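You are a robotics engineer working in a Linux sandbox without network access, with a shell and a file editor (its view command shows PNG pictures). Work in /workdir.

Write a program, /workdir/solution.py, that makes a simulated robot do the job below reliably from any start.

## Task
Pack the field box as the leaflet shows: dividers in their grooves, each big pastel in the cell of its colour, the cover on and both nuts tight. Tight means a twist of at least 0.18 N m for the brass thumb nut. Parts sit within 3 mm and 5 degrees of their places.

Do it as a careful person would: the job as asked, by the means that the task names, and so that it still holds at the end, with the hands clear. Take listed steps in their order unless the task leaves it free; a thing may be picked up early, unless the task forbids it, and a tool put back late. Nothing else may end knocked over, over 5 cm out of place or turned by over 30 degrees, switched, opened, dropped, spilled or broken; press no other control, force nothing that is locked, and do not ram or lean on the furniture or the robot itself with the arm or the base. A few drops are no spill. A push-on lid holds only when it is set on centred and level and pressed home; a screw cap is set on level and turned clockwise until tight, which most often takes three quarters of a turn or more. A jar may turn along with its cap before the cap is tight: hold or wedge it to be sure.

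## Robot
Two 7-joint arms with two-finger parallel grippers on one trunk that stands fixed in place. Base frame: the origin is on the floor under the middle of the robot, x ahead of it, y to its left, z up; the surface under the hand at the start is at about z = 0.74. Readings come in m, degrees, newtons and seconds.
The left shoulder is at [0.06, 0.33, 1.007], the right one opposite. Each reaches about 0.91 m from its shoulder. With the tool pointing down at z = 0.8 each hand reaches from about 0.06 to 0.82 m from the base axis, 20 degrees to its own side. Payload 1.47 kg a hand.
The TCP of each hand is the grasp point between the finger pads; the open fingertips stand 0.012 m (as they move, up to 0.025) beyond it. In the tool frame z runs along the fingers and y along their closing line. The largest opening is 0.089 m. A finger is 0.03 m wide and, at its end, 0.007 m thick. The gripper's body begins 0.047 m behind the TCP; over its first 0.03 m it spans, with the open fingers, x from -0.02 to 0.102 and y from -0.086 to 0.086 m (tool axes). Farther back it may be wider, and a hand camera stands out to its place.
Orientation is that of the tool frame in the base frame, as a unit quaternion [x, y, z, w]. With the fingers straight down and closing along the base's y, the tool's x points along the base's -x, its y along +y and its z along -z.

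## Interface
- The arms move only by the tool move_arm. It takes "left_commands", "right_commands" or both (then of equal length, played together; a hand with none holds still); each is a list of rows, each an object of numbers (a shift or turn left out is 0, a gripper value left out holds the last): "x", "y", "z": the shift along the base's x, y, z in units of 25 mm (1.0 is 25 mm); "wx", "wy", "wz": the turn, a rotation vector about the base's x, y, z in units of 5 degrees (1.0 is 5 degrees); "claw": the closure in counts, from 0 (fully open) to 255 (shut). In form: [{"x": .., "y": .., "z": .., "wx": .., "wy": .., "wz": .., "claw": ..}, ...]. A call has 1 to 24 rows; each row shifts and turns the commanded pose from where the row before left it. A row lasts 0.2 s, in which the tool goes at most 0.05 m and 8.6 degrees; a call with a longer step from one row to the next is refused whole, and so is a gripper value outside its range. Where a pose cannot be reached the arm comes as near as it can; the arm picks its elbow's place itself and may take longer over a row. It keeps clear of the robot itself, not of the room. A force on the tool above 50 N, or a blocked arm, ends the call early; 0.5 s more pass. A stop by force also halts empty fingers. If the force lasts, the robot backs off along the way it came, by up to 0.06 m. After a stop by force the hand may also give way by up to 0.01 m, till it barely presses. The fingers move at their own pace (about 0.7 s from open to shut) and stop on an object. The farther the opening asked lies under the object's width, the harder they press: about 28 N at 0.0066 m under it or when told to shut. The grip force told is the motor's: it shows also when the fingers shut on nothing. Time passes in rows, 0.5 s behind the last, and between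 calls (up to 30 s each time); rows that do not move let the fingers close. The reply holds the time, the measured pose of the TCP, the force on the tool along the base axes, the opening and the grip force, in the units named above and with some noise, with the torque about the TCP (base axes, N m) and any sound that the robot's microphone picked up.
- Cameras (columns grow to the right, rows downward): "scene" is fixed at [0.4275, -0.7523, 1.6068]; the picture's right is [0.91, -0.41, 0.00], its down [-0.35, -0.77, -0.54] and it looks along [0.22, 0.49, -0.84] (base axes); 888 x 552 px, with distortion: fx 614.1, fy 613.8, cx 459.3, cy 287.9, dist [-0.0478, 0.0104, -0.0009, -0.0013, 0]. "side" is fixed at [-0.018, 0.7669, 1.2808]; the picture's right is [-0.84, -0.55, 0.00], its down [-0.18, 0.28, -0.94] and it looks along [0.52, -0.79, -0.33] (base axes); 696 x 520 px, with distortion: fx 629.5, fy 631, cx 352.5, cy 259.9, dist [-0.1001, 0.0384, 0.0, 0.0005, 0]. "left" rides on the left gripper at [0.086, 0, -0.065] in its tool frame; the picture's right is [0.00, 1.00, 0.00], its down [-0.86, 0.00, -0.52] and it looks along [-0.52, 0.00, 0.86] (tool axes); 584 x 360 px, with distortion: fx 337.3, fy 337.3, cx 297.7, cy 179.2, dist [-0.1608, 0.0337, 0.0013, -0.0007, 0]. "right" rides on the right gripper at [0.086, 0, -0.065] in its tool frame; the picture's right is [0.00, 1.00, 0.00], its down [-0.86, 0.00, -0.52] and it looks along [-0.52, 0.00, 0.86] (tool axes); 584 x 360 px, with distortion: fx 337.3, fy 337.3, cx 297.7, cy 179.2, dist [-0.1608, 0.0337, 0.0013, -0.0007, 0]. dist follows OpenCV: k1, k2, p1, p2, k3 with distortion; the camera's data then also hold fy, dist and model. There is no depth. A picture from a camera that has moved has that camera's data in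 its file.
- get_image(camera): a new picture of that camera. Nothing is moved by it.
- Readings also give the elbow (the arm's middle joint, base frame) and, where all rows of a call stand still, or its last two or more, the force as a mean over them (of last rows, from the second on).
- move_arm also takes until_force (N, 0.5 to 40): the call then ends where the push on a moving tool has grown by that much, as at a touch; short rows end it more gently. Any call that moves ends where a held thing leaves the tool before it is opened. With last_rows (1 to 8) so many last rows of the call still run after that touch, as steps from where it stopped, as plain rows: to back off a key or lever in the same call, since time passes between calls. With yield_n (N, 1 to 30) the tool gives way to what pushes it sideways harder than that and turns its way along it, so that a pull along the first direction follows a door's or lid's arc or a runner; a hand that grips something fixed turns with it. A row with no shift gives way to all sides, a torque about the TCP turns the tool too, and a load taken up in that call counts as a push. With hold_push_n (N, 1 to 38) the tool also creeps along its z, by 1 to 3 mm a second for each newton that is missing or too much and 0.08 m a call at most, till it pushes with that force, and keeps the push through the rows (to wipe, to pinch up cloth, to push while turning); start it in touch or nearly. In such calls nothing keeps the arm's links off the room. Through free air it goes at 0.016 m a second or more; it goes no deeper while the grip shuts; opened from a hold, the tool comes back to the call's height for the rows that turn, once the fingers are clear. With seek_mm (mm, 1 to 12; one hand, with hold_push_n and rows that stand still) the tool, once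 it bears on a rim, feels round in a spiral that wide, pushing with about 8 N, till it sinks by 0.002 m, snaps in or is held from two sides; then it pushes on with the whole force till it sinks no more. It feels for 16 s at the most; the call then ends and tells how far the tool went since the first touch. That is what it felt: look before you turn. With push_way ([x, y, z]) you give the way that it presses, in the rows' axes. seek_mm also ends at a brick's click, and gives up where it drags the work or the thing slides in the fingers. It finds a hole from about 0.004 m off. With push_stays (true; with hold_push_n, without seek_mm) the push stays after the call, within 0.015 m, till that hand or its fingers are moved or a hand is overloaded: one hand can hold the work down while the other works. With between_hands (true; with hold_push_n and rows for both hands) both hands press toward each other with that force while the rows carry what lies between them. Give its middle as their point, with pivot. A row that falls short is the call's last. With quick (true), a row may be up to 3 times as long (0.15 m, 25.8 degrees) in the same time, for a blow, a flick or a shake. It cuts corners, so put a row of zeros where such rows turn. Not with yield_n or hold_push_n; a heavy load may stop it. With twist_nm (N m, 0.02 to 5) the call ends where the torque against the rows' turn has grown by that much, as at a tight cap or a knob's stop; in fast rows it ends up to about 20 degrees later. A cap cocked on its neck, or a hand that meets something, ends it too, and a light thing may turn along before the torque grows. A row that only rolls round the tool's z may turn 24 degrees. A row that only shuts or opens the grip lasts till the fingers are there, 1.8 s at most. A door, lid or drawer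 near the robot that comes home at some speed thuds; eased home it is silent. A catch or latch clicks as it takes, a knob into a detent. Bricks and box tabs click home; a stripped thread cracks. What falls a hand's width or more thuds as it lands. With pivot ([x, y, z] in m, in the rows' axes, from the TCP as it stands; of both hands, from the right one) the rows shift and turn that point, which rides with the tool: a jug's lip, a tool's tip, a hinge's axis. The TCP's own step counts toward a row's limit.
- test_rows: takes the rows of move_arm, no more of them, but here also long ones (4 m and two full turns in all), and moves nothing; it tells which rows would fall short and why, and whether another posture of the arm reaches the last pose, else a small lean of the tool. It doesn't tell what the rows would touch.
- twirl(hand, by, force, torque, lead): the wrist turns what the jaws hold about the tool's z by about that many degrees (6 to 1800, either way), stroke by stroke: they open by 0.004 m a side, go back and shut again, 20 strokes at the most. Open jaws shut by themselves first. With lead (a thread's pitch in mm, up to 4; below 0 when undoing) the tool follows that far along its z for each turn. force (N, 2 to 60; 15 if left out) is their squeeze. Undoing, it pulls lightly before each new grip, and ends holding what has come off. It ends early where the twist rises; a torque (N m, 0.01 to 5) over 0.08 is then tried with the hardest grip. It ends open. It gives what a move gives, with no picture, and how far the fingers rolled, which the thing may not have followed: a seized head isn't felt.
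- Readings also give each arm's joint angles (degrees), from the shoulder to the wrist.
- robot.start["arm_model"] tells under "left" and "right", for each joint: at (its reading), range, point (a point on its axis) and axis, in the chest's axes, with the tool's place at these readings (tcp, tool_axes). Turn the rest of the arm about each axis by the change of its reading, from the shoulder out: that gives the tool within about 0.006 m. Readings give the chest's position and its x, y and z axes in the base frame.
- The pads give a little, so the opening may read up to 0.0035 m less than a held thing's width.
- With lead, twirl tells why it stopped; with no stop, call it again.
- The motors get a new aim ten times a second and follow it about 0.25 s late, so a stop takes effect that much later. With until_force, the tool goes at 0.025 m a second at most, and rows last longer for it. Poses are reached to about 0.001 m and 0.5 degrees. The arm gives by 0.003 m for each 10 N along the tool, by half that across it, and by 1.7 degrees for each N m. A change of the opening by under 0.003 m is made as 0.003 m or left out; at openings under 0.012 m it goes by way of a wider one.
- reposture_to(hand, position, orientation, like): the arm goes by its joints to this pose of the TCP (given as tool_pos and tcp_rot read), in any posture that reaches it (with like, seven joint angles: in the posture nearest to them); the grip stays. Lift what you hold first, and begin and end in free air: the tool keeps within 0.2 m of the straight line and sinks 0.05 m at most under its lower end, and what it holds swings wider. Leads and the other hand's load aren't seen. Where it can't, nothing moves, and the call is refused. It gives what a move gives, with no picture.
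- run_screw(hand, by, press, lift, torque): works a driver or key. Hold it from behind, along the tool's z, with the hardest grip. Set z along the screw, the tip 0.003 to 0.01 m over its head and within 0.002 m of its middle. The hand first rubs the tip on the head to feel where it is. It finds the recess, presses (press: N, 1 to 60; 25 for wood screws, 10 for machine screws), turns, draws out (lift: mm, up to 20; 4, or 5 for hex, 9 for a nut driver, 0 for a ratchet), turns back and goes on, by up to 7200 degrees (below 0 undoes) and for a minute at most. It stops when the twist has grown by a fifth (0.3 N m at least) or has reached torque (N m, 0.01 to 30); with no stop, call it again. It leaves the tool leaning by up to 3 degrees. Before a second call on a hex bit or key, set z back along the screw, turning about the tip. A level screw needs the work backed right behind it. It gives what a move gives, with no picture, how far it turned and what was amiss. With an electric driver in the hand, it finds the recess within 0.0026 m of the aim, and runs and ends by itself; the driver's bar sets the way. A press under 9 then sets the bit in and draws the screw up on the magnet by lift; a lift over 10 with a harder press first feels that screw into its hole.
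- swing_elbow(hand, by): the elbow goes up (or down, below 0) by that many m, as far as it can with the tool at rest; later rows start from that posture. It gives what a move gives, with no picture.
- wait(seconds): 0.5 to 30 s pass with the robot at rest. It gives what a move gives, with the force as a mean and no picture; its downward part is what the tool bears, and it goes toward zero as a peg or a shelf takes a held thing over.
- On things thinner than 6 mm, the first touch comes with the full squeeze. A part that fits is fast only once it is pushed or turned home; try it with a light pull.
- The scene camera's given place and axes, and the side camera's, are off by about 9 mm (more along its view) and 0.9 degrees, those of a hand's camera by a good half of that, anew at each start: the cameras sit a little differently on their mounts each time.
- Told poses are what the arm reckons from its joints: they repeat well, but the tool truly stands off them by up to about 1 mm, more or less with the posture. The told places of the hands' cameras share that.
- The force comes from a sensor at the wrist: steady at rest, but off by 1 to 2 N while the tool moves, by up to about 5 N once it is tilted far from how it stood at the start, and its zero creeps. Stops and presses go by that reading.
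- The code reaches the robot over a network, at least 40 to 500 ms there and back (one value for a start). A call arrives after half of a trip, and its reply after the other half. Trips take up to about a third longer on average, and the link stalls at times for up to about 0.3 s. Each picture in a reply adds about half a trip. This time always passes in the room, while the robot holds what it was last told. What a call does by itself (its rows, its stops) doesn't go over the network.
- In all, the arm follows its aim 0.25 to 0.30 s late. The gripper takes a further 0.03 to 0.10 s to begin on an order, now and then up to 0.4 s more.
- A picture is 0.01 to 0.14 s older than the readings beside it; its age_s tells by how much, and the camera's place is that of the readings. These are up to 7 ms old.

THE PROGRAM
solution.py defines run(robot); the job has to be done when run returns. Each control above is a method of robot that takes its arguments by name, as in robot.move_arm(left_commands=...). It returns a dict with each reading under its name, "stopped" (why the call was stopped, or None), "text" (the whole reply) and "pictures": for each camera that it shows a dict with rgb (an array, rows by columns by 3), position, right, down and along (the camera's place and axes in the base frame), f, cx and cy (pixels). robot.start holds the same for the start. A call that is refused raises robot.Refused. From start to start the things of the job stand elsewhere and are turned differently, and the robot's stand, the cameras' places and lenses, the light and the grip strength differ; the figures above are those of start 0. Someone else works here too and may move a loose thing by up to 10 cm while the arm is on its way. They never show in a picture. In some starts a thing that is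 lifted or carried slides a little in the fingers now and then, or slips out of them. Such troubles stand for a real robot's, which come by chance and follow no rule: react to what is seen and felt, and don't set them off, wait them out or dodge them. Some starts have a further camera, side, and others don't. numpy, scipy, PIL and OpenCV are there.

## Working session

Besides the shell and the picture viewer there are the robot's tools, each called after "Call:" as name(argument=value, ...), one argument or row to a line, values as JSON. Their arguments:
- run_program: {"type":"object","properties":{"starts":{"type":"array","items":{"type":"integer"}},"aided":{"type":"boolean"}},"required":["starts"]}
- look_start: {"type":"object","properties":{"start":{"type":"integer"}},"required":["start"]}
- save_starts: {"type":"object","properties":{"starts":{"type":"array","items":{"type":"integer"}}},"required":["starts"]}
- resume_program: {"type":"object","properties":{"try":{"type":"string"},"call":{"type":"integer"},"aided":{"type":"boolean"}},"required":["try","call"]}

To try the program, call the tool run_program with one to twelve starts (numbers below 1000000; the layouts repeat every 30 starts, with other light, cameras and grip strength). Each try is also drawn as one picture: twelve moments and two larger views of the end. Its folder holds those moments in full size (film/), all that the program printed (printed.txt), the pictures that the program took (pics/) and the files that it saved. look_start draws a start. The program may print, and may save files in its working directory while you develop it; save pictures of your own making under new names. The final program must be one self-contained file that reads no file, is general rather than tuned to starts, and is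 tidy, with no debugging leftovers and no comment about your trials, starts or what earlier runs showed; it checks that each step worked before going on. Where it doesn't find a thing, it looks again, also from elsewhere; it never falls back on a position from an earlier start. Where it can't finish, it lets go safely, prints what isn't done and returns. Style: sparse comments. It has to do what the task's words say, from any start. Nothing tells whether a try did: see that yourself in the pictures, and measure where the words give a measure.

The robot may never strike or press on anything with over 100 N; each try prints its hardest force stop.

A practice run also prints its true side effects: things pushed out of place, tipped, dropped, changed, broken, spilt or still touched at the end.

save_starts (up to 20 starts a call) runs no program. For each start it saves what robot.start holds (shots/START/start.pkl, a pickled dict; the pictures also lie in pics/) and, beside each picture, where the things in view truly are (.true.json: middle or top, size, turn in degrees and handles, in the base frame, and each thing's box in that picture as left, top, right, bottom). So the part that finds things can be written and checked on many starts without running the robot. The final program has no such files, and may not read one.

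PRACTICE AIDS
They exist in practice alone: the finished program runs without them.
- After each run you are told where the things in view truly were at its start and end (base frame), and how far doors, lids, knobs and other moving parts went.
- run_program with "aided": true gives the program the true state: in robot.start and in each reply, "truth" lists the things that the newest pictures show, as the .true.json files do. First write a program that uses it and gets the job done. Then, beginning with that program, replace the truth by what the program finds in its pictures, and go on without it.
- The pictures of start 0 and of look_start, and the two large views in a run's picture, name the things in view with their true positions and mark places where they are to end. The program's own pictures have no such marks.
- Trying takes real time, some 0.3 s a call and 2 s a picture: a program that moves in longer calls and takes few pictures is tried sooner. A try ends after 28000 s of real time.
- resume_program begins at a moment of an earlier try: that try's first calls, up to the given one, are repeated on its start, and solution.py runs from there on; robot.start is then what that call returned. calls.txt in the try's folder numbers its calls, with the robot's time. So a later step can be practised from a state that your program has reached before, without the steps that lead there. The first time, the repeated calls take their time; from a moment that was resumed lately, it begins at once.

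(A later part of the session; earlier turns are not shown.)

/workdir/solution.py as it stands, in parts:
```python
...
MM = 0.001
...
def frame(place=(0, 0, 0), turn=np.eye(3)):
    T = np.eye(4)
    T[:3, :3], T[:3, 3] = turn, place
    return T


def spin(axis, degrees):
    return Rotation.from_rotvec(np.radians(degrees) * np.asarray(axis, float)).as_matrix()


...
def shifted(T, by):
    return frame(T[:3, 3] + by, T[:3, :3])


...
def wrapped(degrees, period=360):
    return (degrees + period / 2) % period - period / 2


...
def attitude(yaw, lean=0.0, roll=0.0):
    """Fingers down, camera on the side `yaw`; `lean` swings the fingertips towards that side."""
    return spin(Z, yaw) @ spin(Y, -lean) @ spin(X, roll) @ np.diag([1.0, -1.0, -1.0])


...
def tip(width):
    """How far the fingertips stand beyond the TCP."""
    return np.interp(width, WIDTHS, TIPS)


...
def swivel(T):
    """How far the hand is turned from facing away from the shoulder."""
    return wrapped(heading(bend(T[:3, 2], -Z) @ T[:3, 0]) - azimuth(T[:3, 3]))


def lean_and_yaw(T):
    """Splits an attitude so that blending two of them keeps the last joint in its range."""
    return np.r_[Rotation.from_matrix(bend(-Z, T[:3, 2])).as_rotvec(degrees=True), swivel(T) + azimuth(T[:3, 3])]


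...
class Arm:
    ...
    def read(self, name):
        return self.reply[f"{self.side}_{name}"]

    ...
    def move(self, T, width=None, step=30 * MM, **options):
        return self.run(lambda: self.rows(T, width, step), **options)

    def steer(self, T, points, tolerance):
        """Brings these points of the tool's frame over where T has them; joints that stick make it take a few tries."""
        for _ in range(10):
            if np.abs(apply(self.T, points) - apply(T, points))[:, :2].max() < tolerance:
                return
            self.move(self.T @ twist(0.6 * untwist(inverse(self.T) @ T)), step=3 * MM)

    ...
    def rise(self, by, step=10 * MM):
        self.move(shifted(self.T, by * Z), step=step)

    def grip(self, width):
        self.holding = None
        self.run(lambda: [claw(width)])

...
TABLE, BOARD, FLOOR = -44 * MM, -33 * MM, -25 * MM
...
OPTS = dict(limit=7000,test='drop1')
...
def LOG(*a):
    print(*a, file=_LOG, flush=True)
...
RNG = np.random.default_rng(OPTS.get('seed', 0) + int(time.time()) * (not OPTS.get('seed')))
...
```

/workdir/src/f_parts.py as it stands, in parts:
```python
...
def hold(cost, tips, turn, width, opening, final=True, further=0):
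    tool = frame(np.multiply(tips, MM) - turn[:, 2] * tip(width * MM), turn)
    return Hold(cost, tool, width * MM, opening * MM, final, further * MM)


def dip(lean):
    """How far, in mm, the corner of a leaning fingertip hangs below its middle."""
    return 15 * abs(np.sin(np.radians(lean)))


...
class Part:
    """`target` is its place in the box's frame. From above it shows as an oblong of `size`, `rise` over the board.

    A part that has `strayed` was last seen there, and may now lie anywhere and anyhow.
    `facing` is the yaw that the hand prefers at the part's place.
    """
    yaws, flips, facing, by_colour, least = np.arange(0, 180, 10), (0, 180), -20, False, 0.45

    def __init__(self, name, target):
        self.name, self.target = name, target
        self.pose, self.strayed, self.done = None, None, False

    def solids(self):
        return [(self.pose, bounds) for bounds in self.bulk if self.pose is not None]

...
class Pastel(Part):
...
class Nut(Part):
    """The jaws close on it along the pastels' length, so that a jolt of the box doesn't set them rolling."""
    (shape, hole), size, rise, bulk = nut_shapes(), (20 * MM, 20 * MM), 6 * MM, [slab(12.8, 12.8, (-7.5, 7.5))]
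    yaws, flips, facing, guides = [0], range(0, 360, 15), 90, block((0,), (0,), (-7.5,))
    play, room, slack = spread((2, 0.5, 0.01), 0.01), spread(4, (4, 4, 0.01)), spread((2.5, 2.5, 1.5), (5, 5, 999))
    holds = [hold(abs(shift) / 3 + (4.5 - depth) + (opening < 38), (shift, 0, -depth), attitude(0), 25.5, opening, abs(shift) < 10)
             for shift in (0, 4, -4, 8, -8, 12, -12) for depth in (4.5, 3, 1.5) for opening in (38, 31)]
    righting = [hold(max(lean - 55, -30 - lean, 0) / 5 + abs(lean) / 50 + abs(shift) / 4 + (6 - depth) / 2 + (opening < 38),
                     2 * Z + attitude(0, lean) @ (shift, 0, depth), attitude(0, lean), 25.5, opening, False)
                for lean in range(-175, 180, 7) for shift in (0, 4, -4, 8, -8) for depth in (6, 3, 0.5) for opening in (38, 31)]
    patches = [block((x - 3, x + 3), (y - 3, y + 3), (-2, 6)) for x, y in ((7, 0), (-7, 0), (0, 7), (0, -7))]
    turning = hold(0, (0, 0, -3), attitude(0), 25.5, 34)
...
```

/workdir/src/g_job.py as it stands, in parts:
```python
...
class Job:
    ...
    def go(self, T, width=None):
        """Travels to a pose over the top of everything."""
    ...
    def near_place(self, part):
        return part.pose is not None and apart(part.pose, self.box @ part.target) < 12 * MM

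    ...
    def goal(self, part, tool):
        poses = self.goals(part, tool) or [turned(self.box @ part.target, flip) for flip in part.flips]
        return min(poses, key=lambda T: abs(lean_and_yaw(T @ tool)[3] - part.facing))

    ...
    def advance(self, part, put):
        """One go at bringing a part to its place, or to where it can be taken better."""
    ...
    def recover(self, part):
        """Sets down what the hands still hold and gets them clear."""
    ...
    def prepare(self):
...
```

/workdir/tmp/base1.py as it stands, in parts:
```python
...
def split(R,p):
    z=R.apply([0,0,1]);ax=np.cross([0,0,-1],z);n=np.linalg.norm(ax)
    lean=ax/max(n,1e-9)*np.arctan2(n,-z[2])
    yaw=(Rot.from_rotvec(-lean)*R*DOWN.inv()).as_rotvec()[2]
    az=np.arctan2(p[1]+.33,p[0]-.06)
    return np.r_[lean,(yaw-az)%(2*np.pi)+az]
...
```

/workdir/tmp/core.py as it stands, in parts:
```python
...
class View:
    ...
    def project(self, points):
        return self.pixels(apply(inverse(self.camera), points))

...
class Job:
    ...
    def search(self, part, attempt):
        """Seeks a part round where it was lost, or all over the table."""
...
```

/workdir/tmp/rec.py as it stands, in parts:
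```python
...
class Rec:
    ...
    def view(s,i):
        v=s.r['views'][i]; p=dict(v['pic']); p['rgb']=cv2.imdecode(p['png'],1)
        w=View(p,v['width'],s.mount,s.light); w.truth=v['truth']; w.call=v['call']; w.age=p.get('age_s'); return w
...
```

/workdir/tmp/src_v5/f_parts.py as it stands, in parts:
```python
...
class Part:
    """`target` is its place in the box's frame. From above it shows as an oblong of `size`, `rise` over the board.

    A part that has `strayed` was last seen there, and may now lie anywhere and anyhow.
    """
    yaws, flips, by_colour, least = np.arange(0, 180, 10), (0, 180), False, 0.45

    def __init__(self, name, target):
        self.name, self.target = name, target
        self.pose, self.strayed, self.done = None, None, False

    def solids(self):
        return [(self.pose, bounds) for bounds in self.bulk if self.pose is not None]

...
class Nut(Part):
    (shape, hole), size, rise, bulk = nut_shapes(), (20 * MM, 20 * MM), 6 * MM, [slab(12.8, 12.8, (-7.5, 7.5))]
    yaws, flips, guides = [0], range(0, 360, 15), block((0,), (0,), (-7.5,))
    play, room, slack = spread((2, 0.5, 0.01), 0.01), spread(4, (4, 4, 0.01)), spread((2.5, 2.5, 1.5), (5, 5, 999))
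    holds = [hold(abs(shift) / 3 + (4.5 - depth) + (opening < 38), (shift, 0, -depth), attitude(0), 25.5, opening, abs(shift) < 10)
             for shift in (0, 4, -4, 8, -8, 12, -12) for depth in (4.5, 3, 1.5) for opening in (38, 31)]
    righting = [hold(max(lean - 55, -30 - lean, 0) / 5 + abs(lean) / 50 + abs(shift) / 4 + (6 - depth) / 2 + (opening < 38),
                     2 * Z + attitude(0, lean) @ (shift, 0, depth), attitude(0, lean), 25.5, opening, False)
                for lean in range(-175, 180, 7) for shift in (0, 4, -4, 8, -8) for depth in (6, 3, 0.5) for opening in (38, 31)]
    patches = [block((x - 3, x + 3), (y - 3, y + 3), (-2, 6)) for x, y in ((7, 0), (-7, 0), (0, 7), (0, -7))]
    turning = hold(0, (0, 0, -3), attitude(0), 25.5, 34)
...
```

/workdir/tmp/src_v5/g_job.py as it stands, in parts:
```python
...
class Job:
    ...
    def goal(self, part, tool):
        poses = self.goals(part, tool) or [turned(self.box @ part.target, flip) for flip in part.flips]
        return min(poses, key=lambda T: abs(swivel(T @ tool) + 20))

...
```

```bash
cd /workdir/tmp; cat rec.py; cat > w22.py <<'EOF'
from rec import *
import glob
rows=[]
want=[('038_start213','green'),('038_start221','green'),('038_start222','blue'),('038_start221','blue'),('038_start219','red'),('038_start221','red'),('038_start222','brown'),('038_start214','brown')]
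tiles=[]
for d,c in want:
    R=Rec(d)
    e=[e for e in R.events if e['kind']=='placed' and e['name'].startswith(c)][-1]
    row=[]
    for i in (e['view']-1,e['view']):
        v=R.view(i); t=[t for t in R.r['views'][i]['truth'] if c+' pastel' in t['name']][0]
        u=v.project(np.array([t['centre']]))[0].astype(int)
        img=cv2.copyMakeBorder(np.uint8(v.rgb),80,80,80,80,cv2.BORDER_CONSTANT)[u[1]+10:u[1]+150,u[0]+35:u[0]+125]
        img=cv2.resize(img,None,fx=2.6,fy=2.6,interpolation=cv2.INTER_CUBIC).copy()
        cv2.putText(img,'%s %s'%(c,t['tilt']),(4,16),0,.55,(255,255,255),1); row.append(img)
    tiles.append(np.hstack(row))
M=np.vstack([np.hstack(tiles[i:i+4]) for i in (0,4)])
cv2.imwrite('a.png',M[...,::-1])
EOF
python3 w22.py
```

```text
import sys,pickle,os
sys.path.insert(0,'/workdir/tmp')
os.system('cat /workdir/src/[a-z]_*.py > /workdir/tmp/core.py')
from core import *
import core
class Rec:
        s.r=pickle.load(open('/workdir/runs/%s/rec.pkl'%path,'rb')); s.events=s.r['events']; s.mount=s.r['mount']; s.light=s.r['light']; s.box=s.r['box']
    def view(s,i):
        v=s.r['views'][i]; p=dict(v['pic']); p['rgb']=cv2.imdecode(p['png'],1)
        w=View(p,v['width'],s.mount,s.light); w.truth=v['truth']; w.call=v['call']; w.age=p.get('age_s'); return w
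def F(T):
    v = untwist(T); return '[%s|%s]' % (' '.join('%5.1f' % x for x in v[:3] * 1e3), ' '.join('%5.1f' % x for x in np.degrees(v[3:])))
def O(T):
    return 'None' if T is None else '(%s y%.1f p%.1f t%.1f)' % (' '.join('%.1f' % x for x in T[:3, 3] * 1e3), heading(T[:3, 0]), 90 - angle(T[:3, 0], Z), angle(T[:3, 2], Z))
def drawn(view,items,scale=2,crop=None):
    im=cv2.resize(np.clip(view.rgb,0,255).astype(np.uint8),None,fx=scale,fy=scale,interpolation=cv2.INTER_CUBIC)
    for shape,T,col in items:
        pts,halves,_=shape.seen_from(apply(inverse(T),view.camera[:3,3]))
        ok=view.shows(apply(T,pts))
        for p,h in zip(pts[ok],halves[ok]):
            a,b=((view.project(apply(T,[p-h*.5,p+h*.5]))+.5)*scale-.5)
            cv2.line(im,tuple(np.int32(a*16)),tuple(np.int32(b*16)),col,1,cv2.LINE_AA,4)
    if crop: im=im[crop[1]*scale:crop[3]*scale,crop[0]*scale:crop[2]*scale]
    return im
def sheet(ims,cols,name):
    h=max(i.shape[0] for i in ims); w=max(i.shape[1] for i in ims)
    ims=[cv2.copyMakeBorder(i,0,h-i.shape[0],0,w-i.shape[1],cv2.BORDER_CONSTANT) for i in ims]
    while len(ims)%cols: ims.append(ims[0]*0)
    cv2.imwrite('/workdir/tmp/'+name,np.vstack([np.hstack(ims[i:i+cols]) for i in range(0,len(ims),cols)])[...,::-1])
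class Fake:
    start=pickle.load(open('/workdir/shots/0/start.pkl','rb')); Refused=KeyError
def job_of(R,state=None,box=None):
    j=Job(Fake()); j.mount,j.light,j.box=R.mount,R.light,R.box if box is None else box
    for p,q in zip(j.parts,state or []): p.__dict__.update(q)
    return j
def things(views):
    out={}
    for v in views:
        t=v.truth or []
        for x in t: out[(x['name'],tuple(np.round(x['centre'],2)))]=x
    return list(out.values())
def err(p,T,th):
    tr=[t for t in th if p.name in t['name'] and 'yaw' in t]
    if T is None or not tr: return None
    c=T[:3,3]+T[:3,2]*(-.0125 if 'div' in p.name else .0105 if 'cover' in p.name else 0)
    t=min(tr,key=lambda t:np.linalg.norm(t['centre']-c)); return (c-t['centre'])*1e3,t
```

View /workdir/tmp/a.png

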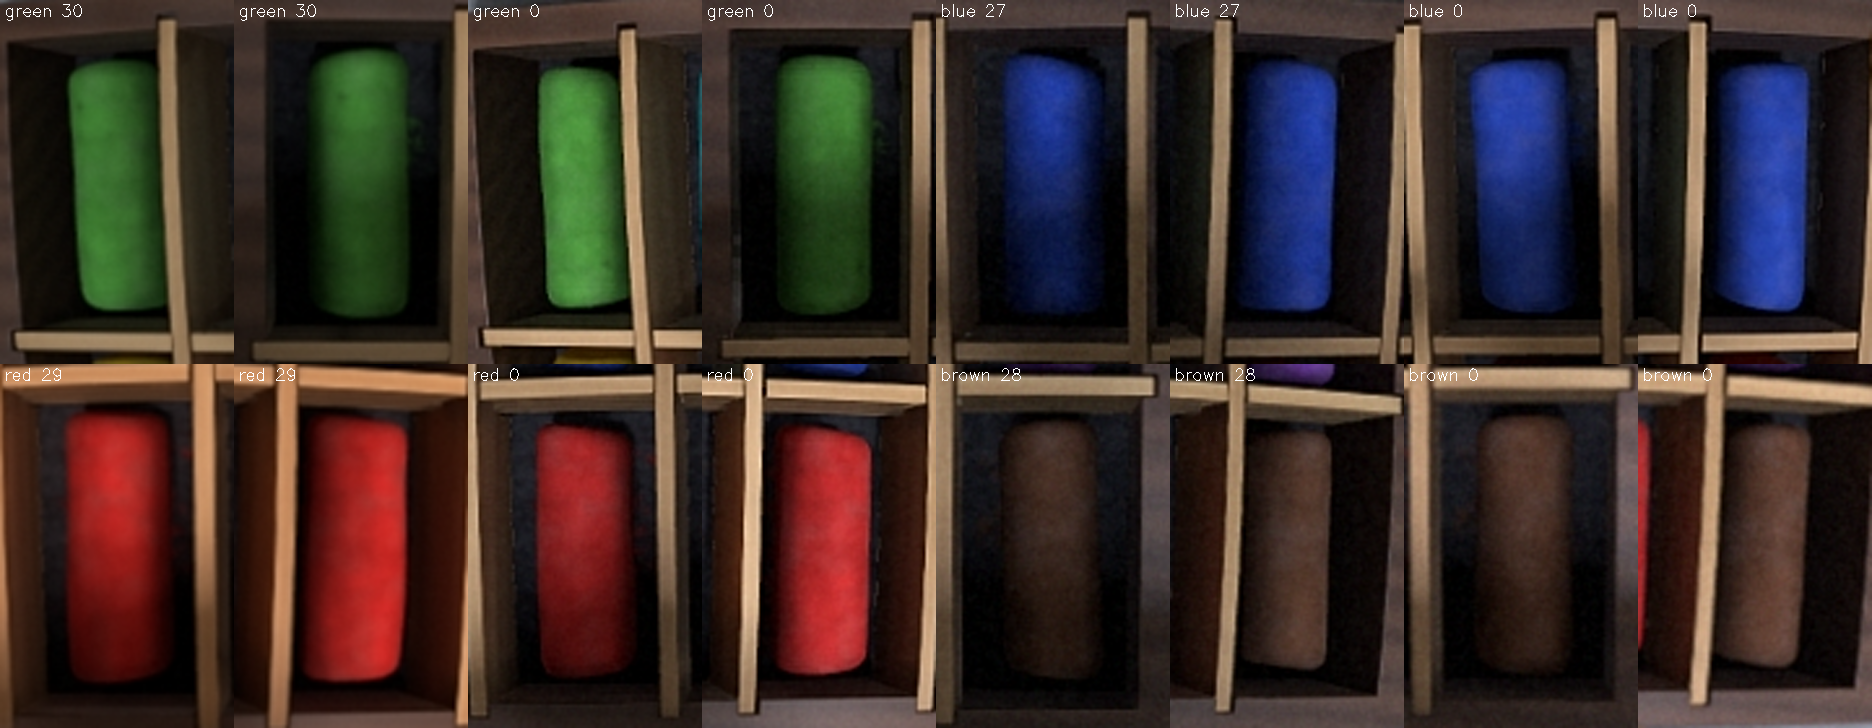

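```bash
cd /workdir; cp -r src tmp/src_v6; python3 - <<'EOF'
import re
p='/workdir/src/f_parts.py'; s=open(p).read()
s=s.replace("    `facing` is the yaw that the hand prefers at the part's place.\n","")
s=s.replace("yaws, flips, facing, by_colour, least = np.arange(0, 180, 10), (0, 180), -20, False, 0.45","yaws, flips, by_colour, least = np.arange(0, 180, 10), (0, 180), False, 0.45")
s=s.replace('''    """The jaws close on it along the pastels' length, so that a jolt of the box doesn't set them rolling."""\n''','')
s=s.replace("yaws, flips, facing, guides = [0], range(0, 360, 15), 90, block","yaws, flips, guides = [0], range(0, 360, 15), block")
open(p,'w').write(s)
p='/workdir/src/g_job.py'; s=open(p).read()
s=s.replace("abs(lean_and_yaw(T @ tool)[3] - part.facing)","abs(swivel(T @ tool) + 20)")
open(p,'w').write(s)
EOF
diff -r tmp/src_v5 src
cat > tmp/drop2.py <<'EOF'
def true_pose(s, part):
    s.view()
    t = [t for t in s.robot.truth if part.name in t['name']][0]
    return frame(t['centre'], spin(Z, wrapped(t['yaw'], 180))), t
def work(s):
    s.prepare(); arm = s.arm
    k = int(RNG.integers(8)); names = OPTS['pairs'][int(RNG.integers(len(OPTS['pairs'])))]
    for name, x in zip(names, (-36, 36)):
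        part = [p for p in s.pastels if p.colour == name][0]
        part.target = frame((x * MM, 0, FLOOR + part.rise))
        for _ in range(4):
            try:
                s.advance(part, s.put_pastel)
                if s.near_place(part): break
            except Trouble as e: s.recover(part)
        else: continue
        target = s.box @ part.target; z0 = target[2, 3]
        s.go(shifted(target, 30 * MM * Z) @ Pastel.holds[0].tool, 34 * MM)
        def state():
            T, t = true_pose(s, part); T[2, 3] = z0
            return T, (np.round((T[:3, 3] - target[:3, 3])[:2] * 1e3, 1).tolist(), wrapped(t['yaw'], 180), t['tilt'])
        T, st = state(); t0 = time.time()
        while time.time() - t0 < OPTS['each']:
            try:
                depth, opening = [(2.5, 25.5), (2.5, 23.3), (1, 25.5), (1, 23.3), (0, 25.5), (0, 23.3), (-1, 25.5), (-1, 23.3)][int(RNG.integers(8))]
                way = hold(0, (6 + 2 * (depth < 0), 0, dip(18) / 2 - depth), attitude(0, 18), 22.5, 34)
                arm.move(T @ way.tool, 32 * MM, 4 * MM); arm.grip(0); w = arm.width
                G = shifted(target, (4.3 + dip(18) / 2 + depth) * MM * Z) @ way.tool
                arm.move(G, step=3 * MM); arm.steer(G, [tip(way.width) * Z], 0.6 * MM)
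                arm.grip(opening * MM); w2 = arm.width
                if opening < 25: arm.grip(27 * MM)
                T, st2 = state(); LOG('DROP', name, depth, opening, '%.1f %.1f' % (w * 1e3, w2 * 1e3), st, st2); st = st2
                for _ in range(3):
                    lift = RNG.choice([1, 2, 3, 4.5]); way = part.pinches[3]
                    arm.move(shifted(T, MM * Z) @ way.tool, 26 * MM, 4 * MM); arm.grip(17.5 * MM); w = arm.width
                    arm.move(shifted(target, (1 + lift) * MM * Z) @ way.tool, step=1.5 * MM); arm.grip(24 * MM)
                    T, st2 = state(); LOG('HOP', name, lift, '%.1f' % (w * 1e3), st, st2); st = st2
                    if not 15 < st[2] < 165: break
            except Trouble as e:
                LOG('TROUBLE', e); arm.grip(34 * MM); T, st = state()
        arm.grip(34 * MM); arm.rise(30 * MM); part.done = True; part.pose = T
Job.work = work
EOF
bash tmp/build.sh "limit=7000,test='drop2',each=720,pairs=[('brown','blue'),('brown','teal'),('red','green'),('orange','teal'),('brown','green'),('yellow','blue')]"; python3 -c "import ast;ast.parse(open('solution.py').read())"
```

```text
diff -r tmp/src_v5/e_site.py src/e_site.py
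19a20,23
> def encloses(T, bounds, point, margin):
>     return (np.abs(apply(inverse(T), point) - bounds.mean(0)) < np.ptp(bounds, axis=0) / 2 + margin).all()
> 
> 
diff -r tmp/src_v5/f_parts.py src/f_parts.py
189c189
<     slack, by_colour, holds = spread((1.4, 1.5, 4), (999, 999, 3)), True, pastel_holds()
---
>     slack, by_colour, holds = spread((1.3, 1.3, 4), (999, 999, 3)), True, pastel_holds()
diff -r tmp/src_v5/g_job.py src/g_job.py
153,154c153
<             return any((np.abs(apply(inverse(T), place) - bounds.mean(0)) < np.ptp(bounds, axis=0) / 2 + 2 * MM).all()
<                        for T, bounds in solids)
---
>             return any(encloses(T, bounds, place, 2 * MM) for T, bounds in solids)
156c155,156
<         return within(self.box, BATTENS, place, -5 * MM) or any(within(*solid, place, 4 * MM) for solid in solids)
---
>         return within(self.box, BATTENS, place, -5 * MM) or any(
>             encloses(T, bounds, np.r_[place[:2], apply(T, bounds.mean(0))[2]], 4 * MM) for T, bounds in solids)
375c375
<         self.check(part, self.into_box(target), min(1 + 0.1 * part.nudges, 1.3))
---
>         self.check(part, self.into_box(target), min(1 + 0.06 * part.nudges, 1.3))
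```

Call:
run_program(
  starts=[213,219,221,222,224,225],
  aided=true,
)

```text
start 213: the program ran to its end; ended at 1396 s after 1318 calls; force stops 0; side effects: none; picture: runs/039_start213/film.png
truly, at the start (base frame, m): long divider middle [0.598, -0.2, 0.763], turned -90.0 degrees; short divider middle [0.613, 0.06, 0.763], turned -90.0 degrees; short divider middle [0.555, 0.06, 0.763], turned -90.0 degrees; short divider middle [0.568, -0.46, 0.763], turned -90.0 degrees; big yellow pastel middle [0.474, -0.42, 0.75], turned -123.0 degrees; big orange pastel middle [0.783, -0.567, 0.762], turned 13.0 degrees; big red pastel middle [0.615, -0.371, 0.761], turned -151.0 degrees; big brown pastel middle [0.768, -0.427, 0.761], turned 0.0 degrees; big green pastel middle [0.643, -0.571, 0.761], turned -72.0 degrees; big teal pastel middle [0.768, -0.37, 0.761], turned 0.0 degrees; big blue pastel middle [0.799, -0.495, 0.761], turned -87.0 degrees; big purple pastel middle [0.668, -0.427, 0.761], turned 0.0 degrees; field box cover middle [0.741, 0.055, 0.767], turned -90.0 degrees; brass thumb nut middle [0.502, -0.296, 0.751], turned 26.0 degrees; brass thumb nut middle [0.502, -0.351, 0.75], turned -60.0 degrees; packing board middle [0.673, -0.2, 0.749], turned -90.0 degrees
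truly, at the end (base frame, m): long divider middle [0.598, -0.2, 0.763], turned -90.0 degrees; short divider middle [0.613, 0.06, 0.763], turned -90.0 degrees; short divider middle [0.555, 0.06, 0.763], turned -90.0 degrees; short divider middle [0.568, -0.46, 0.763], turned -90.0 degrees; big yellow pastel middle [0.474, -0.42, 0.75], turned -123.0 degrees; big orange pastel middle [0.783, -0.567, 0.761], turned 12.0 degrees; big red pastel middle [0.615, -0.371, 0.761], turned -151.0 degrees; big brown pastel middle [0.695, -0.2, 0.769], turned -2.0 degrees; big green pastel middle [0.642, -0.57, 0.761], turned -75.0 degrees; big teal pastel middle [0.768, -0.37, 0.761], turned 0.0 degrees; big blue pastel middle [0.766, -0.2, 0.769], turned -179.0 degrees; big purple pastel middle [0.668, -0.427, 0.761], turned 0.0 degrees; field box cover middle [0.741, 0.055, 0.767], turned -90.0 degrees; brass thumb nut middle [0.502, -0.296, 0.751], turned 24.0 degrees; brass thumb nut middle [0.502, -0.352, 0.75], turned -61.0 degrees; walnut field box middle [0.731, -0.2, 0.777], turned -90.0 degrees
Not done: cover, green pastel, teal pastel, purple pastel, yellow pastel, orange pastel, red pastel, long divider, short divider, short divider, short divider, nut, nut

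start 219: the program ran to its end; ended at 1401 s after 1261 calls; force stops 1, the hardest at 50 N; side effects: none; picture: runs/039_start219/film.png
truly, at the start (base frame, m): long divider middle [0.598, -0.2, 0.763], turned -90.0 degrees; short divider middle [0.613, 0.06, 0.763], turned -90.0 degrees; short divider middle [0.555, 0.06, 0.763], turned -90.0 degrees; short divider middle [0.568, -0.46, 0.763], turned -90.0 degrees; big yellow pastel middle [0.507, -0.43, 0.76], turned 1.0 degrees; big orange pastel middle [0.768, -0.541, 0.761], turned 0.0 degrees; big red pastel middle [0.668, -0.37, 0.761], turned 0.0 degrees; big brown pastel middle [0.768, -0.427, 0.761], turned 0.0 degrees; big green pastel middle [0.619, -0.537, 0.761], turned 73.0 degrees; big teal pastel middle [0.768, -0.37, 0.761], turned 0.0 degrees; big blue pastel middle [0.768, -0.484, 0.761], turned 0.0 degrees; big purple pastel middle [0.69, -0.43, 0.762], turned 172.0 degrees; field box cover middle [0.741, 0.055, 0.767], turned -90.0 degrees; brass thumb nut middle [0.501, -0.201, 0.752], turned -88.0 degrees; brass thumb nut middle [0.459, 0.039, 0.747], turned 115.0 degrees; packing board middle [0.673, -0.2, 0.749], turned -90.0 degrees
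truly, at the end (base frame, m): long divider middle [0.598, -0.2, 0.763], turned -90.0 degrees; short divider middle [0.613, 0.06, 0.763], turned -90.0 degrees; short divider middle [0.555, 0.06, 0.763], turned -90.0 degrees; short divider middle [0.568, -0.46, 0.763], turned -90.0 degrees; big yellow pastel middle [0.504, -0.43, 0.759], turned 2.0 degrees; big orange pastel middle [0.768, -0.541, 0.761], turned 0.0 degrees; big red pastel middle [0.668, -0.37, 0.761], turned 0.0 degrees; big brown pastel middle [0.696, -0.195, 0.769], turned 3.0 degrees; big green pastel middle [0.769, -0.2, 0.769], turned 180.0 degrees; big teal pastel middle [0.768, -0.37, 0.761], turned 0.0 degrees; big blue pastel middle [0.768, -0.484, 0.761], turned 0.0 degrees; big purple pastel middle [0.69, -0.43, 0.762], turned 172.0 degrees; field box cover middle [0.741, 0.055, 0.767], turned -90.0 degrees; brass thumb nut middle [0.501, -0.201, 0.752], turned -88.0 degrees; brass thumb nut middle [0.459, 0.039, 0.747], turned 115.0 degrees; walnut field box middle [0.731, -0.2, 0.777], turned -90.0 degrees
Not done: cover, teal pastel, blue pastel, purple pastel, yellow pastel, orange pastel, red pastel, long divider, short divider, short divider, short divider, nut, nut

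start 221: the program ran to its end; ended at 1545 s after 1049 calls; force stops 0; side effects: none; picture: runs/039_start221/film.png
truly, at the start (base frame, m): long divider middle [0.598, -0.2, 0.763], turned -90.0 degrees; short divider middle [0.613, 0.06, 0.763], turned -90.0 degrees; short divider middle [0.555, 0.06, 0.763], turned -90.0 degrees; short divider middle [0.568, -0.46, 0.763], turned -90.0 degrees; big yellow pastel middle [0.499, -0.441, 0.757], turned 166.0 degrees; big orange pastel middle [0.615, -0.521, 0.761], turned -101.0 degrees; big red pastel middle [0.668, -0.37, 0.761], turned 0.0 degrees; big brown pastel middle [0.768, -0.427, 0.761], turned 0.0 degrees; big green pastel middle [0.7, -0.523, 0.761], turned -110.0 degrees; big teal pastel middle [0.768, -0.37, 0.761], turned 0.0 degrees; big blue pastel middle [0.768, -0.484, 0.761], turned 0.0 degrees; big purple pastel middle [0.635, -0.426, 0.761], turned 175.0 degrees; field box cover middle [0.738, 0.082, 0.767], turned 98.0 degrees; brass thumb nut middle [0.494, -0.231, 0.747], turned -52.0 degrees; brass thumb nut middle [0.488, -0.34, 0.747], turned 22.0 degrees; packing board middle [0.673, -0.2, 0.749], turned -90.0 degrees
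truly, at the end (base frame, m): long divider middle [0.598, -0.2, 0.763], turned -90.0 degrees; short divider middle [0.613, 0.06, 0.763], turned -90.0 degrees; short divider middle [0.555, 0.06, 0.763], turned -90.0 degrees; short divider middle [0.568, -0.46, 0.763], turned -90.0 degrees; big yellow pastel middle [0.496, -0.441, 0.757], turned 166.0 degrees; big orange pastel middle [0.615, -0.521, 0.761], turned -101.0 degrees; big red pastel middle [0.668, -0.37, 0.761], turned 0.0 degrees; big brown pastel middle [0.695, -0.2, 0.769], turned 0.0 degrees; big green pastel middle [0.768, -0.201, 0.769], turned -179.0 degrees; big teal pastel middle [0.768, -0.37, 0.761], turned 0.0 degrees; big blue pastel middle [0.768, -0.484, 0.761], turned 0.0 degrees; big purple pastel middle [0.635, -0.426, 0.761], turned 175.0 degrees; field box cover middle [0.738, 0.082, 0.767], turned 98.0 degrees; brass thumb nut middle [0.494, -0.231, 0.747], turned -52.0 degrees; brass thumb nut middle [0.488, -0.34, 0.747], turned 22.0 degrees; walnut field box middle [0.731, -0.2, 0.777], turned -90.0 degrees
Not done: cover, teal pastel, blue pastel, purple pastel, yellow pastel, orange pastel, red pastel, long divider, short divider, short divider, short divider, nut, nut

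start 222: the program ran to its end; ended at 1447 s after 1192 calls; force stops 0; side effects: none; picture: runs/039_start222/film.png
truly, at the start (base frame, m): long divider middle [0.548, -0.2, 0.763], turned -90.0 degrees; short divider middle [0.563, 0.06, 0.763], turned -90.0 degrees; short divider middle [0.505, 0.06, 0.763], turned -90.0 degrees; short divider middle [0.518, -0.46, 0.763], turned -90.0 degrees; big yellow pastel middle [0.618, -0.484, 0.761], turned 0.0 degrees; big orange pastel middle [0.555, -0.616, 0.75], turned -152.0 degrees; big red pastel middle [0.618, -0.37, 0.761], turned 0.0 degrees; big brown pastel middle [0.718, -0.427, 0.761], turned 0.0 degrees; big green pastel middle [0.451, -0.522, 0.758], turned 145.0 degrees; big teal pastel middle [0.718, -0.37, 0.761], turned 0.0 degrees; big blue pastel middle [0.639, -0.595, 0.75], turned -180.0 degrees; big purple pastel middle [0.569, -0.438, 0.761], turned -163.0 degrees; field box cover middle [0.691, 0.055, 0.767], turned -90.0 degrees; brass thumb nut middle [0.453, -0.318, 0.751], turned 78.0 degrees; brass thumb nut middle [0.496, -0.081, 0.758], turned 154.0 degrees; packing board middle [0.623, -0.2, 0.749], turned -90.0 degrees
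truly, at the end (base frame, m): long divider middle [0.548, -0.2, 0.763], turned -90.0 degrees; short divider middle [0.563, 0.06, 0.763], turned -90.0 degrees; short divider middle [0.505, 0.06, 0.763], turned -90.0 degrees; short divider middle [0.518, -0.46, 0.763], turned -90.0 degrees; big yellow pastel middle [0.618, -0.484, 0.761], turned 0.0 degrees; big orange pastel middle [0.555, -0.616, 0.75], turned -152.0 degrees; big red pastel middle [0.645, -0.2, 0.769], turned -1.0 degrees; big brown pastel middle [0.718, -0.427, 0.761], turned 0.0 degrees; big green pastel middle [0.718, -0.2, 0.769], turned 179.0 degrees; big teal pastel middle [0.718, -0.37, 0.761], turned 0.0 degrees; big blue pastel middle [0.639, -0.595, 0.75], turned -180.0 degrees; big purple pastel middle [0.569, -0.438, 0.761], turned -163.0 degrees; field box cover middle [0.691, 0.055, 0.767], turned -90.0 degrees; brass thumb nut middle [0.452, -0.318, 0.751], turned 75.0 degrees; brass thumb nut middle [0.496, -0.081, 0.758], turned 154.0 degrees; walnut field box middle [0.681, -0.2, 0.777], turned -90.0 degrees
Not done: cover, teal pastel, blue pastel, purple pastel, yellow pastel, orange pastel, brown pastel, long divider, short divider, short divider, short divider, nut, nut

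start 224: the program ran to its end; ended at 1454 s after 1290 calls; force stops 0; side effects: none; picture: runs/039_start224/film.png
truly, at the start (base frame, m): long divider middle [0.598, -0.2, 0.763], turned -90.0 degrees; short divider middle [0.613, 0.06, 0.763], turned -90.0 degrees; short divider middle [0.555, 0.06, 0.763], turned -90.0 degrees; short divider middle [0.568, -0.46, 0.763], turned -90.0 degrees; big yellow pastel middle [0.501, -0.515, 0.758], turned -10.0 degrees; big orange pastel middle [0.616, -0.467, 0.761], turned -178.0 degrees; big red pastel middle [0.668, -0.37, 0.761], turned 0.0 degrees; big brown pastel middle [0.768, -0.427, 0.761], turned 0.0 degrees; big green pastel middle [0.656, -0.595, 0.75], turned -8.0 degrees; big teal pastel middle [0.768, -0.37, 0.761], turned 0.0 degrees; big blue pastel middle [0.741, -0.6, 0.75], turned 10.0 degrees; big purple pastel middle [0.668, -0.427, 0.761], turned 0.0 degrees; field box cover middle [0.741, 0.055, 0.767], turned -90.0 degrees; brass thumb nut middle [0.603, -0.358, 0.758], turned 171.0 degrees; brass thumb nut middle [0.504, -0.28, 0.752], turned -36.0 degrees; packing board middle [0.673, -0.2, 0.749], turned -90.0 degrees
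truly, at the end (base frame, m): long divider middle [0.598, -0.2, 0.763], turned -90.0 degrees; short divider middle [0.613, 0.06, 0.763], turned -90.0 degrees; short divider middle [0.555, 0.06, 0.763], turned -90.0 degrees; short divider middle [0.568, -0.46, 0.763], turned -90.0 degrees; big yellow pastel middle [0.498, -0.515, 0.757], turned -10.0 degrees; big orange pastel middle [0.616, -0.467, 0.761], turned -178.0 degrees; big red pastel middle [0.668, -0.37, 0.761], turned 0.0 degrees; big brown pastel middle [0.696, -0.2, 0.769], turned 0.0 degrees; big green pastel middle [0.766, -0.201, 0.769], turned 180.0 degrees; big teal pastel middle [0.768, -0.37, 0.761], turned 0.0 degrees; big blue pastel middle [0.741, -0.6, 0.75], turned 10.0 degrees; big purple pastel middle [0.668, -0.427, 0.761], turned 0.0 degrees; field box cover middle [0.741, 0.055, 0.767], turned -90.0 degrees; brass thumb nut middle [0.603, -0.358, 0.758], turned 171.0 degrees; brass thumb nut middle [0.504, -0.28, 0.751], turned -33.0 degrees; walnut field box middle [0.731, -0.2, 0.777], turned -90.0 degrees
Not done: cover, teal pastel, blue pastel, purple pastel, yellow pastel, orange pastel, red pastel, long divider, short divider, short divider, short divider, nut, nut

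start 225: the program ran to its end; ended at 1461 s after 1130 calls; force stops 0; side effects: none; picture: runs/039_start225/film.png
truly, at the start (base frame, m): long divider middle [0.598, -0.2, 0.763], turned -90.0 degrees; short divider middle [0.613, 0.06, 0.763], turned -90.0 degrees; short divider middle [0.555, 0.06, 0.763], turned -90.0 degrees; short divider middle [0.568, -0.46, 0.763], turned -90.0 degrees; big yellow pastel middle [0.668, -0.484, 0.761], turned 0.0 degrees; big orange pastel middle [0.643, -0.595, 0.757], turned -40.0 degrees; big red pastel middle [0.668, -0.37, 0.761], turned 0.0 degrees; big brown pastel middle [0.768, -0.427, 0.761], turned 0.0 degrees; big green pastel middle [0.494, -0.419, 0.75], turned -105.0 degrees; big teal pastel middle [0.768, -0.37, 0.761], turned 0.0 degrees; big blue pastel middle [0.768, -0.484, 0.761], turned 0.0 degrees; big purple pastel middle [0.668, -0.427, 0.761], turned 0.0 degrees; field box cover middle [0.741, 0.055, 0.767], turned -90.0 degrees; brass thumb nut middle [0.536, -0.276, 0.758], turned 153.0 degrees; brass thumb nut middle [0.566, -0.068, 0.758], turned 65.0 degrees; packing board middle [0.673, -0.2, 0.749], turned -90.0 degrees
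truly, at the end (base frame, m): long divider middle [0.598, -0.2, 0.763], turned -90.0 degrees; short divider middle [0.613, 0.06, 0.763], turned -90.0 degrees; short divider middle [0.555, 0.06, 0.763], turned -90.0 degrees; short divider middle [0.568, -0.46, 0.763], turned -90.0 degrees; big yellow pastel middle [0.668, -0.484, 0.761], turned 0.0 degrees; big orange pastel middle [0.696, -0.199, 0.769], turned -1.0 degrees; big red pastel middle [0.668, -0.37, 0.761], turned 0.0 degrees; big brown pastel middle [0.768, -0.427, 0.761], turned 0.0 degrees; big green pastel middle [0.494, -0.419, 0.75], turned -105.0 degrees; big teal pastel middle [0.768, -0.199, 0.769], turned 0.0 degrees; big blue pastel middle [0.768, -0.484, 0.761], turned 0.0 degrees; big purple pastel middle [0.668, -0.427, 0.761], turned 0.0 degrees; field box cover middle [0.741, 0.055, 0.767], turned -90.0 degrees; brass thumb nut middle [0.536, -0.276, 0.758], turned 153.0 degrees; brass thumb nut middle [0.566, -0.068, 0.758], turned 65.0 degrees; walnut field box middle [0.731, -0.2, 0.777], turned -90.0 degrees
Not done: cover, green pastel, blue pastel, purple pastel, yellow pastel, red pastel, brown pastel, long divider, short divider, short divider, short divider, nut, nut
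```

```bash
cd /workdir; cat > tmp/w23.py <<'EOF'
import re,glob,collections,sys,ast
import numpy as np
D=collections.defaultdict(list); H=collections.defaultdict(list); W=collections.defaultdict(list); C=collections.defaultdict(list)
def tl(t): return min(t,180-t)
def marg(t): return tl(t)>15
for f in sorted(glob.glob('runs/%s_start*/log.txt'%sys.argv[1])):
    for l in open(f):
        l=re.sub(r'np\.\w+\(([^)]*)\)',r'\1',l)
        if l.startswith('TROUBLE'): print(f,l.strip()[:150])
        if not l.startswith(('DROP','HOP')): continue
        head=l[:l.index('(')].split(); a,b=[ast.literal_eval(x) for x in re.findall(r'\(\[.*?\].*?\)',l)]
        if head[0]=='DROP':
            D[(float(head[2]),float(head[3]),marg(a[2]))].append((head[1],a,b)); W[head[3]].append((float(head[4]),float(head[5])))
            if not marg(a[2]): C[(head[1],float(head[2]))].append(marg(b[2]))
        else: H[(float(head[2]),marg(a[2]))].append((head[1],a,b))
for k,v in W.items(): print('open',k,np.mean(v,0).round(1),np.std(v,0).round(1))
def row(k,v):
    m=np.array([marg(b[2]) for _,a,b in v]); xy=np.array([b[0] for _,a,b in v])
    print(k,'n',len(v),'marginal %d (%.0f%%)'%(m.sum(),100*m.mean()),'rms x %.1f y %.1f'%tuple(np.sqrt((xy**2).mean(0))),'yaw %.1f'%np.sqrt(np.mean([b[1]**2 for _,a,b in v])),collections.Counter(n for (n,a,b) in v if marg(b[2])).most_common())
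print('DROP depth, opening, from marginal')
for k in sorted(D,key=lambda k:(k[2],k)): row(k,D[k])
print('HOP lift, from marginal')
for k in sorted(H,key=lambda k:(k[1],k)): row(k,H[k])
print({k:'%d/%d'%(sum(v),len(v)) for k,v in sorted(C.items())})
EOF
python3 tmp/w23.py 039
```

```text
open 25.5 [22.5 25.5] [0.4 0.3]
open 23.3 [22.5 23.3] [0.4 0.3]
DROP depth, opening, from marginal
(-1.0, 23.3, False) n 79 marginal 2 (3%) rms x 1.3 y 1.2 yaw 1.6 [('brown', 1), ('green', 1)]
(-1.0, 25.5, False) n 60 marginal 0 (0%) rms x 1.2 y 1.0 yaw 1.3 []
(0.0, 23.3, False) n 48 marginal 0 (0%) rms x 1.9 y 1.2 yaw 1.5 []
(0.0, 25.5, False) n 51 marginal 2 (4%) rms x 2.0 y 1.6 yaw 1.5 [('green', 1), ('teal', 1)]
(1.0, 23.3, False) n 89 marginal 27 (30%) rms x 1.5 y 1.8 yaw 1.4 [('brown', 16), ('green', 6), ('teal', 3), ('red', 1), ('orange', 1)]
(1.0, 25.5, False) n 61 marginal 7 (11%) rms x 1.9 y 2.0 yaw 1.6 [('green', 4), ('brown', 3)]
(2.5, 23.3, False) n 66 marginal 27 (41%) rms x 1.8 y 2.0 yaw 2.5 [('green', 13), ('brown', 8), ('teal', 3), ('blue', 2), ('red', 1)]
(2.5, 25.5, False) n 58 marginal 18 (31%) rms x 2.4 y 2.1 yaw 2.3 [('green', 6), ('brown', 5), ('red', 3), ('orange', 2), ('teal', 2)]
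(-1.0, 23.3, True) n 5 marginal 1 (20%) rms x 1.9 y 1.7 yaw 1.2 [('green', 1)]
(-1.0, 25.5, True) n 3 marginal 0 (0%) rms x 1.0 y 1.9 yaw 0.8 []
(0.0, 23.3, True) n 1 marginal 0 (0%) rms x 1.3 y 2.3 yaw 3.0 []
(0.0, 25.5, True) n 3 marginal 1 (33%) rms x 1.7 y 2.1 yaw 0.6 [('green', 1)]
(1.0, 23.3, True) n 15 marginal 5 (33%) rms x 2.0 y 2.4 yaw 2.9 [('green', 4), ('brown', 1)]
(1.0, 25.5, True) n 2 marginal 1 (50%) rms x 2.8 y 3.2 yaw 2.9 [('green', 1)]
(2.5, 23.3, True) n 1 marginal 0 (0%) rms x 1.1 y 1.1 yaw 2.0 []
(2.5, 25.5, True) n 3 marginal 1 (33%) rms x 1.2 y 3.0 yaw 3.1 [('red', 1)]
HOP lift, from marginal
(1.0, False) n 113 marginal 0 (0%) rms x 0.8 y 0.7 yaw 0.6 []
(2.0, False) n 117 marginal 0 (0%) rms x 0.9 y 0.8 yaw 0.7 []
(3.0, False) n 103 marginal 1 (1%) rms x 0.9 y 0.9 yaw 1.0 [('green', 1)]
(4.5, False) n 120 marginal 7 (6%) rms x 1.2 y 1.5 yaw 1.6 [('brown', 3), ('blue', 2), ('red', 1), ('green', 1)]
(1.0, True) n 40 marginal 36 (90%) rms x 0.8 y 1.2 yaw 0.8 [('green', 20), ('brown', 11), ('red', 5)]
(2.0, True) n 59 marginal 35 (59%) rms x 0.9 y 2.3 yaw 1.3 [('green', 23), ('brown', 8), ('red', 4)]
(3.0, True) n 40 marginal 24 (60%) rms x 1.1 y 2.9 yaw 1.3 [('green', 15), ('red', 5), ('brown', 2), ('blue', 1), ('teal', 1)]
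(4.5, True) n 54 marginal 28 (52%) rms x 1.3 y 3.9 yaw 1.7 [('green', 20), ('brown', 3), ('red', 3), ('blue', 2)]
{('blue', -1.0): '0/10', ('blue', 0.0): '0/18', ('blue', 1.0): '0/10', ('blue', 2.5): '2/13', ('brown', -1.0): '1/56', ('brown', 0.0): '0/28', ('brown', 1.0): '19/67', ('brown', 2.5): '13/36', ('green', -1.0): '1/41', ('green', 0.0): '1/24', ('green', 1.0): '10/43', ('green', 2.5): '19/34', ('orange', -1.0): '0/8', ('orange', 0.0): '0/10', ('orange', 1.0): '1/10', ('orange', 2.5): '2/19', ('red', -1.0): '0/12', ('red', 0.0): '0/9', ('red', 1.0): '1/7', ('red', 2.5): '4/10', ('teal', -1.0): '0/12', ('teal', 0.0): '1/10', ('teal', 1.0): '3/13', ('teal', 2.5): '5/12'}
```

```bash
cd /workdir; cat > tmp/w24.py <<'EOF'
import re,glob,collections
import numpy as np
E=[];slips=collections.Counter();carr=collections.Counter()
for f in sorted(glob.glob('runs/0[23]*_start*/log.txt')):
    if '039_' in f: continue
    txt=open(f).read()
    if 'forced drop' in txt: continue
    name=''
    for l in txt.split('\n'):
        if l.startswith('== '): name=l[3:].split(' call')[0]
        kind=name.split()[-1] if name else ''
        if 'slipped out' in l: slips[kind]+=1
        if l.startswith('  chose'): carr[kind]+=1
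        m=re.search(r'held \[.*ERR\((\S+) (\S+) (\S+) y(\S+) tilt(\d+)',l)
        if m and 'pastel' in name:
            e=[float(x) for x in m.groups()]; E.append(e)
            if abs(e[2])>1.8 or abs(e[0])>3: print(f[5:17],name,l.strip())
E=np.array(E); print(len(E),E[:,:3].mean(0),E[:,:3].std(0),np.percentile(E[:,2],[1,5,25,50,75,95,99])); print(slips,carr)
EOF
python3 tmp/w24.py; grep -h -B6 -A3 "TROUBLE\|50 N" runs/039_start219/log.txt | cut -c1-200 | head -40
```

```text
023_start0/l red pastel held [0.0 0.0 -0.0|-0.0 0.0 -0.0] 0.57  ERR(0.5 0.7 -2.3 y0.5 tilt9)
023_start10/ yellow pastel held [0.0 0.0 -0.0|-0.0 -0.0 -0.0] 0.61  ERR(-0.2 0.4 -2.0 y0.1 tilt2)
023_start5/l green pastel held [0.0 -0.0 -0.0|0.0 -0.0 0.0] 0.53  ERR(0.4 0.6 -1.9 y-0.1 tilt8)
023_start5/l orange pastel held [0.0 -0.0 -0.0|-0.0 -0.0 -0.0] 0.36  ERR(-2.2 0.5 -1.9 y0.2 tilt3)
032_start106 blue pastel held [0.0 0.0 -0.0|0.0 -0.0 0.0] 0.55  ERR(0.7 0.1 -1.9 y-0.1 tilt71)
032_start112 orange pastel held [0.0 0.0 -0.0|-0.0 -0.0 -0.0] 0.43  ERR(-0.9 -0.6 -1.9 y0.0 tilt11)
033_start122 green pastel held [0.0 -0.0 -0.0|-0.0 0.0 -0.0] 0.54  ERR(-0.8 -0.1 -2.4 y0.9 tilt0)
033_start122 red pastel held [0.0 0.0 -0.0|-0.0 0.0 0.0] 0.51  ERR(-0.2 -0.7 -2.1 y-0.3 tilt2)
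033_start125 orange pastel held [0.0 0.0 -0.0|0.0 -0.0 -0.0] 0.54  ERR(-0.4 -0.6 -2.9 y-0.2 tilt2)
033_start127 orange pastel held [2.6 -0.5 0.0|-0.0 0.0 -0.5] 0.51  ERR(-0.3 -0.6 -2.5 y-0.4 tilt5)
033_start127 red pastel held [0.0 0.0 -0.0|-0.0 -0.0 0.0] 0.37  ERR(-2.2 0.4 -2.5 y-0.0 tilt3)
033_start128 green pastel held [0.0 0.0 -0.0|0.0 -0.0 0.0] 0.37  ERR(-1.2 -1.3 -3.4 y0.6 tilt0)
033_start128 teal pastel held [0.0 0.0 -0.0|0.0 -0.0 -0.0] 0.37  ERR(0.8 -1.0 -2.1 y-0.9 tilt1)
033_start128 blue pastel held [0.0 0.0 -0.0|0.0 0.0 -0.0] 0.51  ERR(-0.1 -1.4 -3.2 y1.4 tilt1)
033_start128 purple pastel held [0.0 0.0 -0.0|-0.0 -0.0 0.0] 0.43  ERR(-0.4 -1.3 -2.4 y0.2 tilt0)
033_start128 yellow pastel held [-0.0 0.0 -0.0|0.0 0.0 0.0] 0.54  ERR(-0.1 -0.5 -3.7 y-0.1 tilt11)
033_start128 orange pastel held [0.0 -0.0 -0.0|-0.0 0.0 -0.0] 0.61  ERR(-1.5 -0.9 -3.7 y-0.2 tilt0)
033_start128 red pastel held [0.0 0.0 -0.0|0.0 -0.0 -0.0] 0.54  ERR(0.7 -1.0 -3.1 y-0.3 tilt2)
033_start128 brown pastel held [0.0 -0.0 -0.0|-0.0 0.0 0.0] 0.59  ERR(0.4 -1.2 -2.0 y0.8 tilt0)
033_start130 yellow pastel held [0.0 -0.0 -0.0|-0.0 0.0 -0.0] 0.49  ERR(-0.3 0.2 -2.1 y-0.1 tilt2)
033_start130 orange pastel held [-2.8 0.4 -0.0|-0.0 0.0 -0.1] 0.51  ERR(-1.1 0.3 -2.1 y-0.0 tilt13)
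038_start213 orange pastel held [0.0 -0.0 -0.0|0.0 -0.0 0.0] 0.50  ERR(-0.1 -0.7 -2.3 y0.0 tilt9)
038_start214 orange pastel held [0.0 -0.0 -0.0|0.0 -0.0 -0.0] 0.47  ERR(-0.3 0.3 -1.9 y0.1 tilt16)
038_start222 green pastel held [0.0 -0.0 -0.0|-0.0 0.0 -0.0] 0.65  ERR(-1.1 0.2 -1.9 y-0.9 tilt41)
038_start222 blue pastel held [0.0 -0.0 -0.0|0.0 -0.0 0.0] 0.51  ERR(-1.4 0.9 -1.9 y-0.2 tilt1)
038_start222 purple pastel held [0.0 0.0 -0.0|0.0 -0.0 0.0] 0.55  ERR(-0.8 0.6 -1.9 y-0.1 tilt0)
038_start223 blue pastel held [0.0 -0.0 -0.0|-0.0 0.0 0.0] 0.41  ERR(-0.5 -0.0 -3.2 y0.1 tilt15)
375 [ 0.03253333  0.02506667 -0.76906667] [0.70040577 0.58163992 0.80816034] [-3.2   -1.93  -1.25  -0.8   -0.3    0.53   1.226]
Counter({'divider': 13, 'nut': 6, 'pastel': 3}) Counter({'pastel': 402, 'divider': 205, 'nut': 126, 'cover': 50})
HOP brown 3.0 19.2 ([-0.1, 1.1], 1.0, 0) ([0.9, 1.1], 0.0, 0)
    167 r grip 0.0 -> 22.8 F [-0.4, 0.6, 0.6] z 795.4
    168 steered [0.  0.6] 802.0
    169 r grip 25.5 -> 25.6 F [-0.1, 0.4, 0.2] z 801.8
DROP brown 1 25.5 22.8 25.6 ([0.9, 1.1], 0.0, 0) ([0.9, 4.1], 2.0, 26)
      172 STOP stopped in row 1 (right hand): the held thing left the tool; the commanded pose is now the measured one
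      173 STOP stopped (right hand): the force on the tool passed its limit at 50 N (the readings are from after the stop); the commanded pose is now the measured one
    174 r grip 17.5 -> 17.6 F [0.4, 0.2, 0.5] z 803.6
    176 r grip 24.0 -> 23.6 F [-0.1, 0.4, -0.1] z 806.9
HOP brown 4.5 17.6 ([0.9, 4.1], 2.0, 26) ([2.9, 3.1], 1.0, 0)
```

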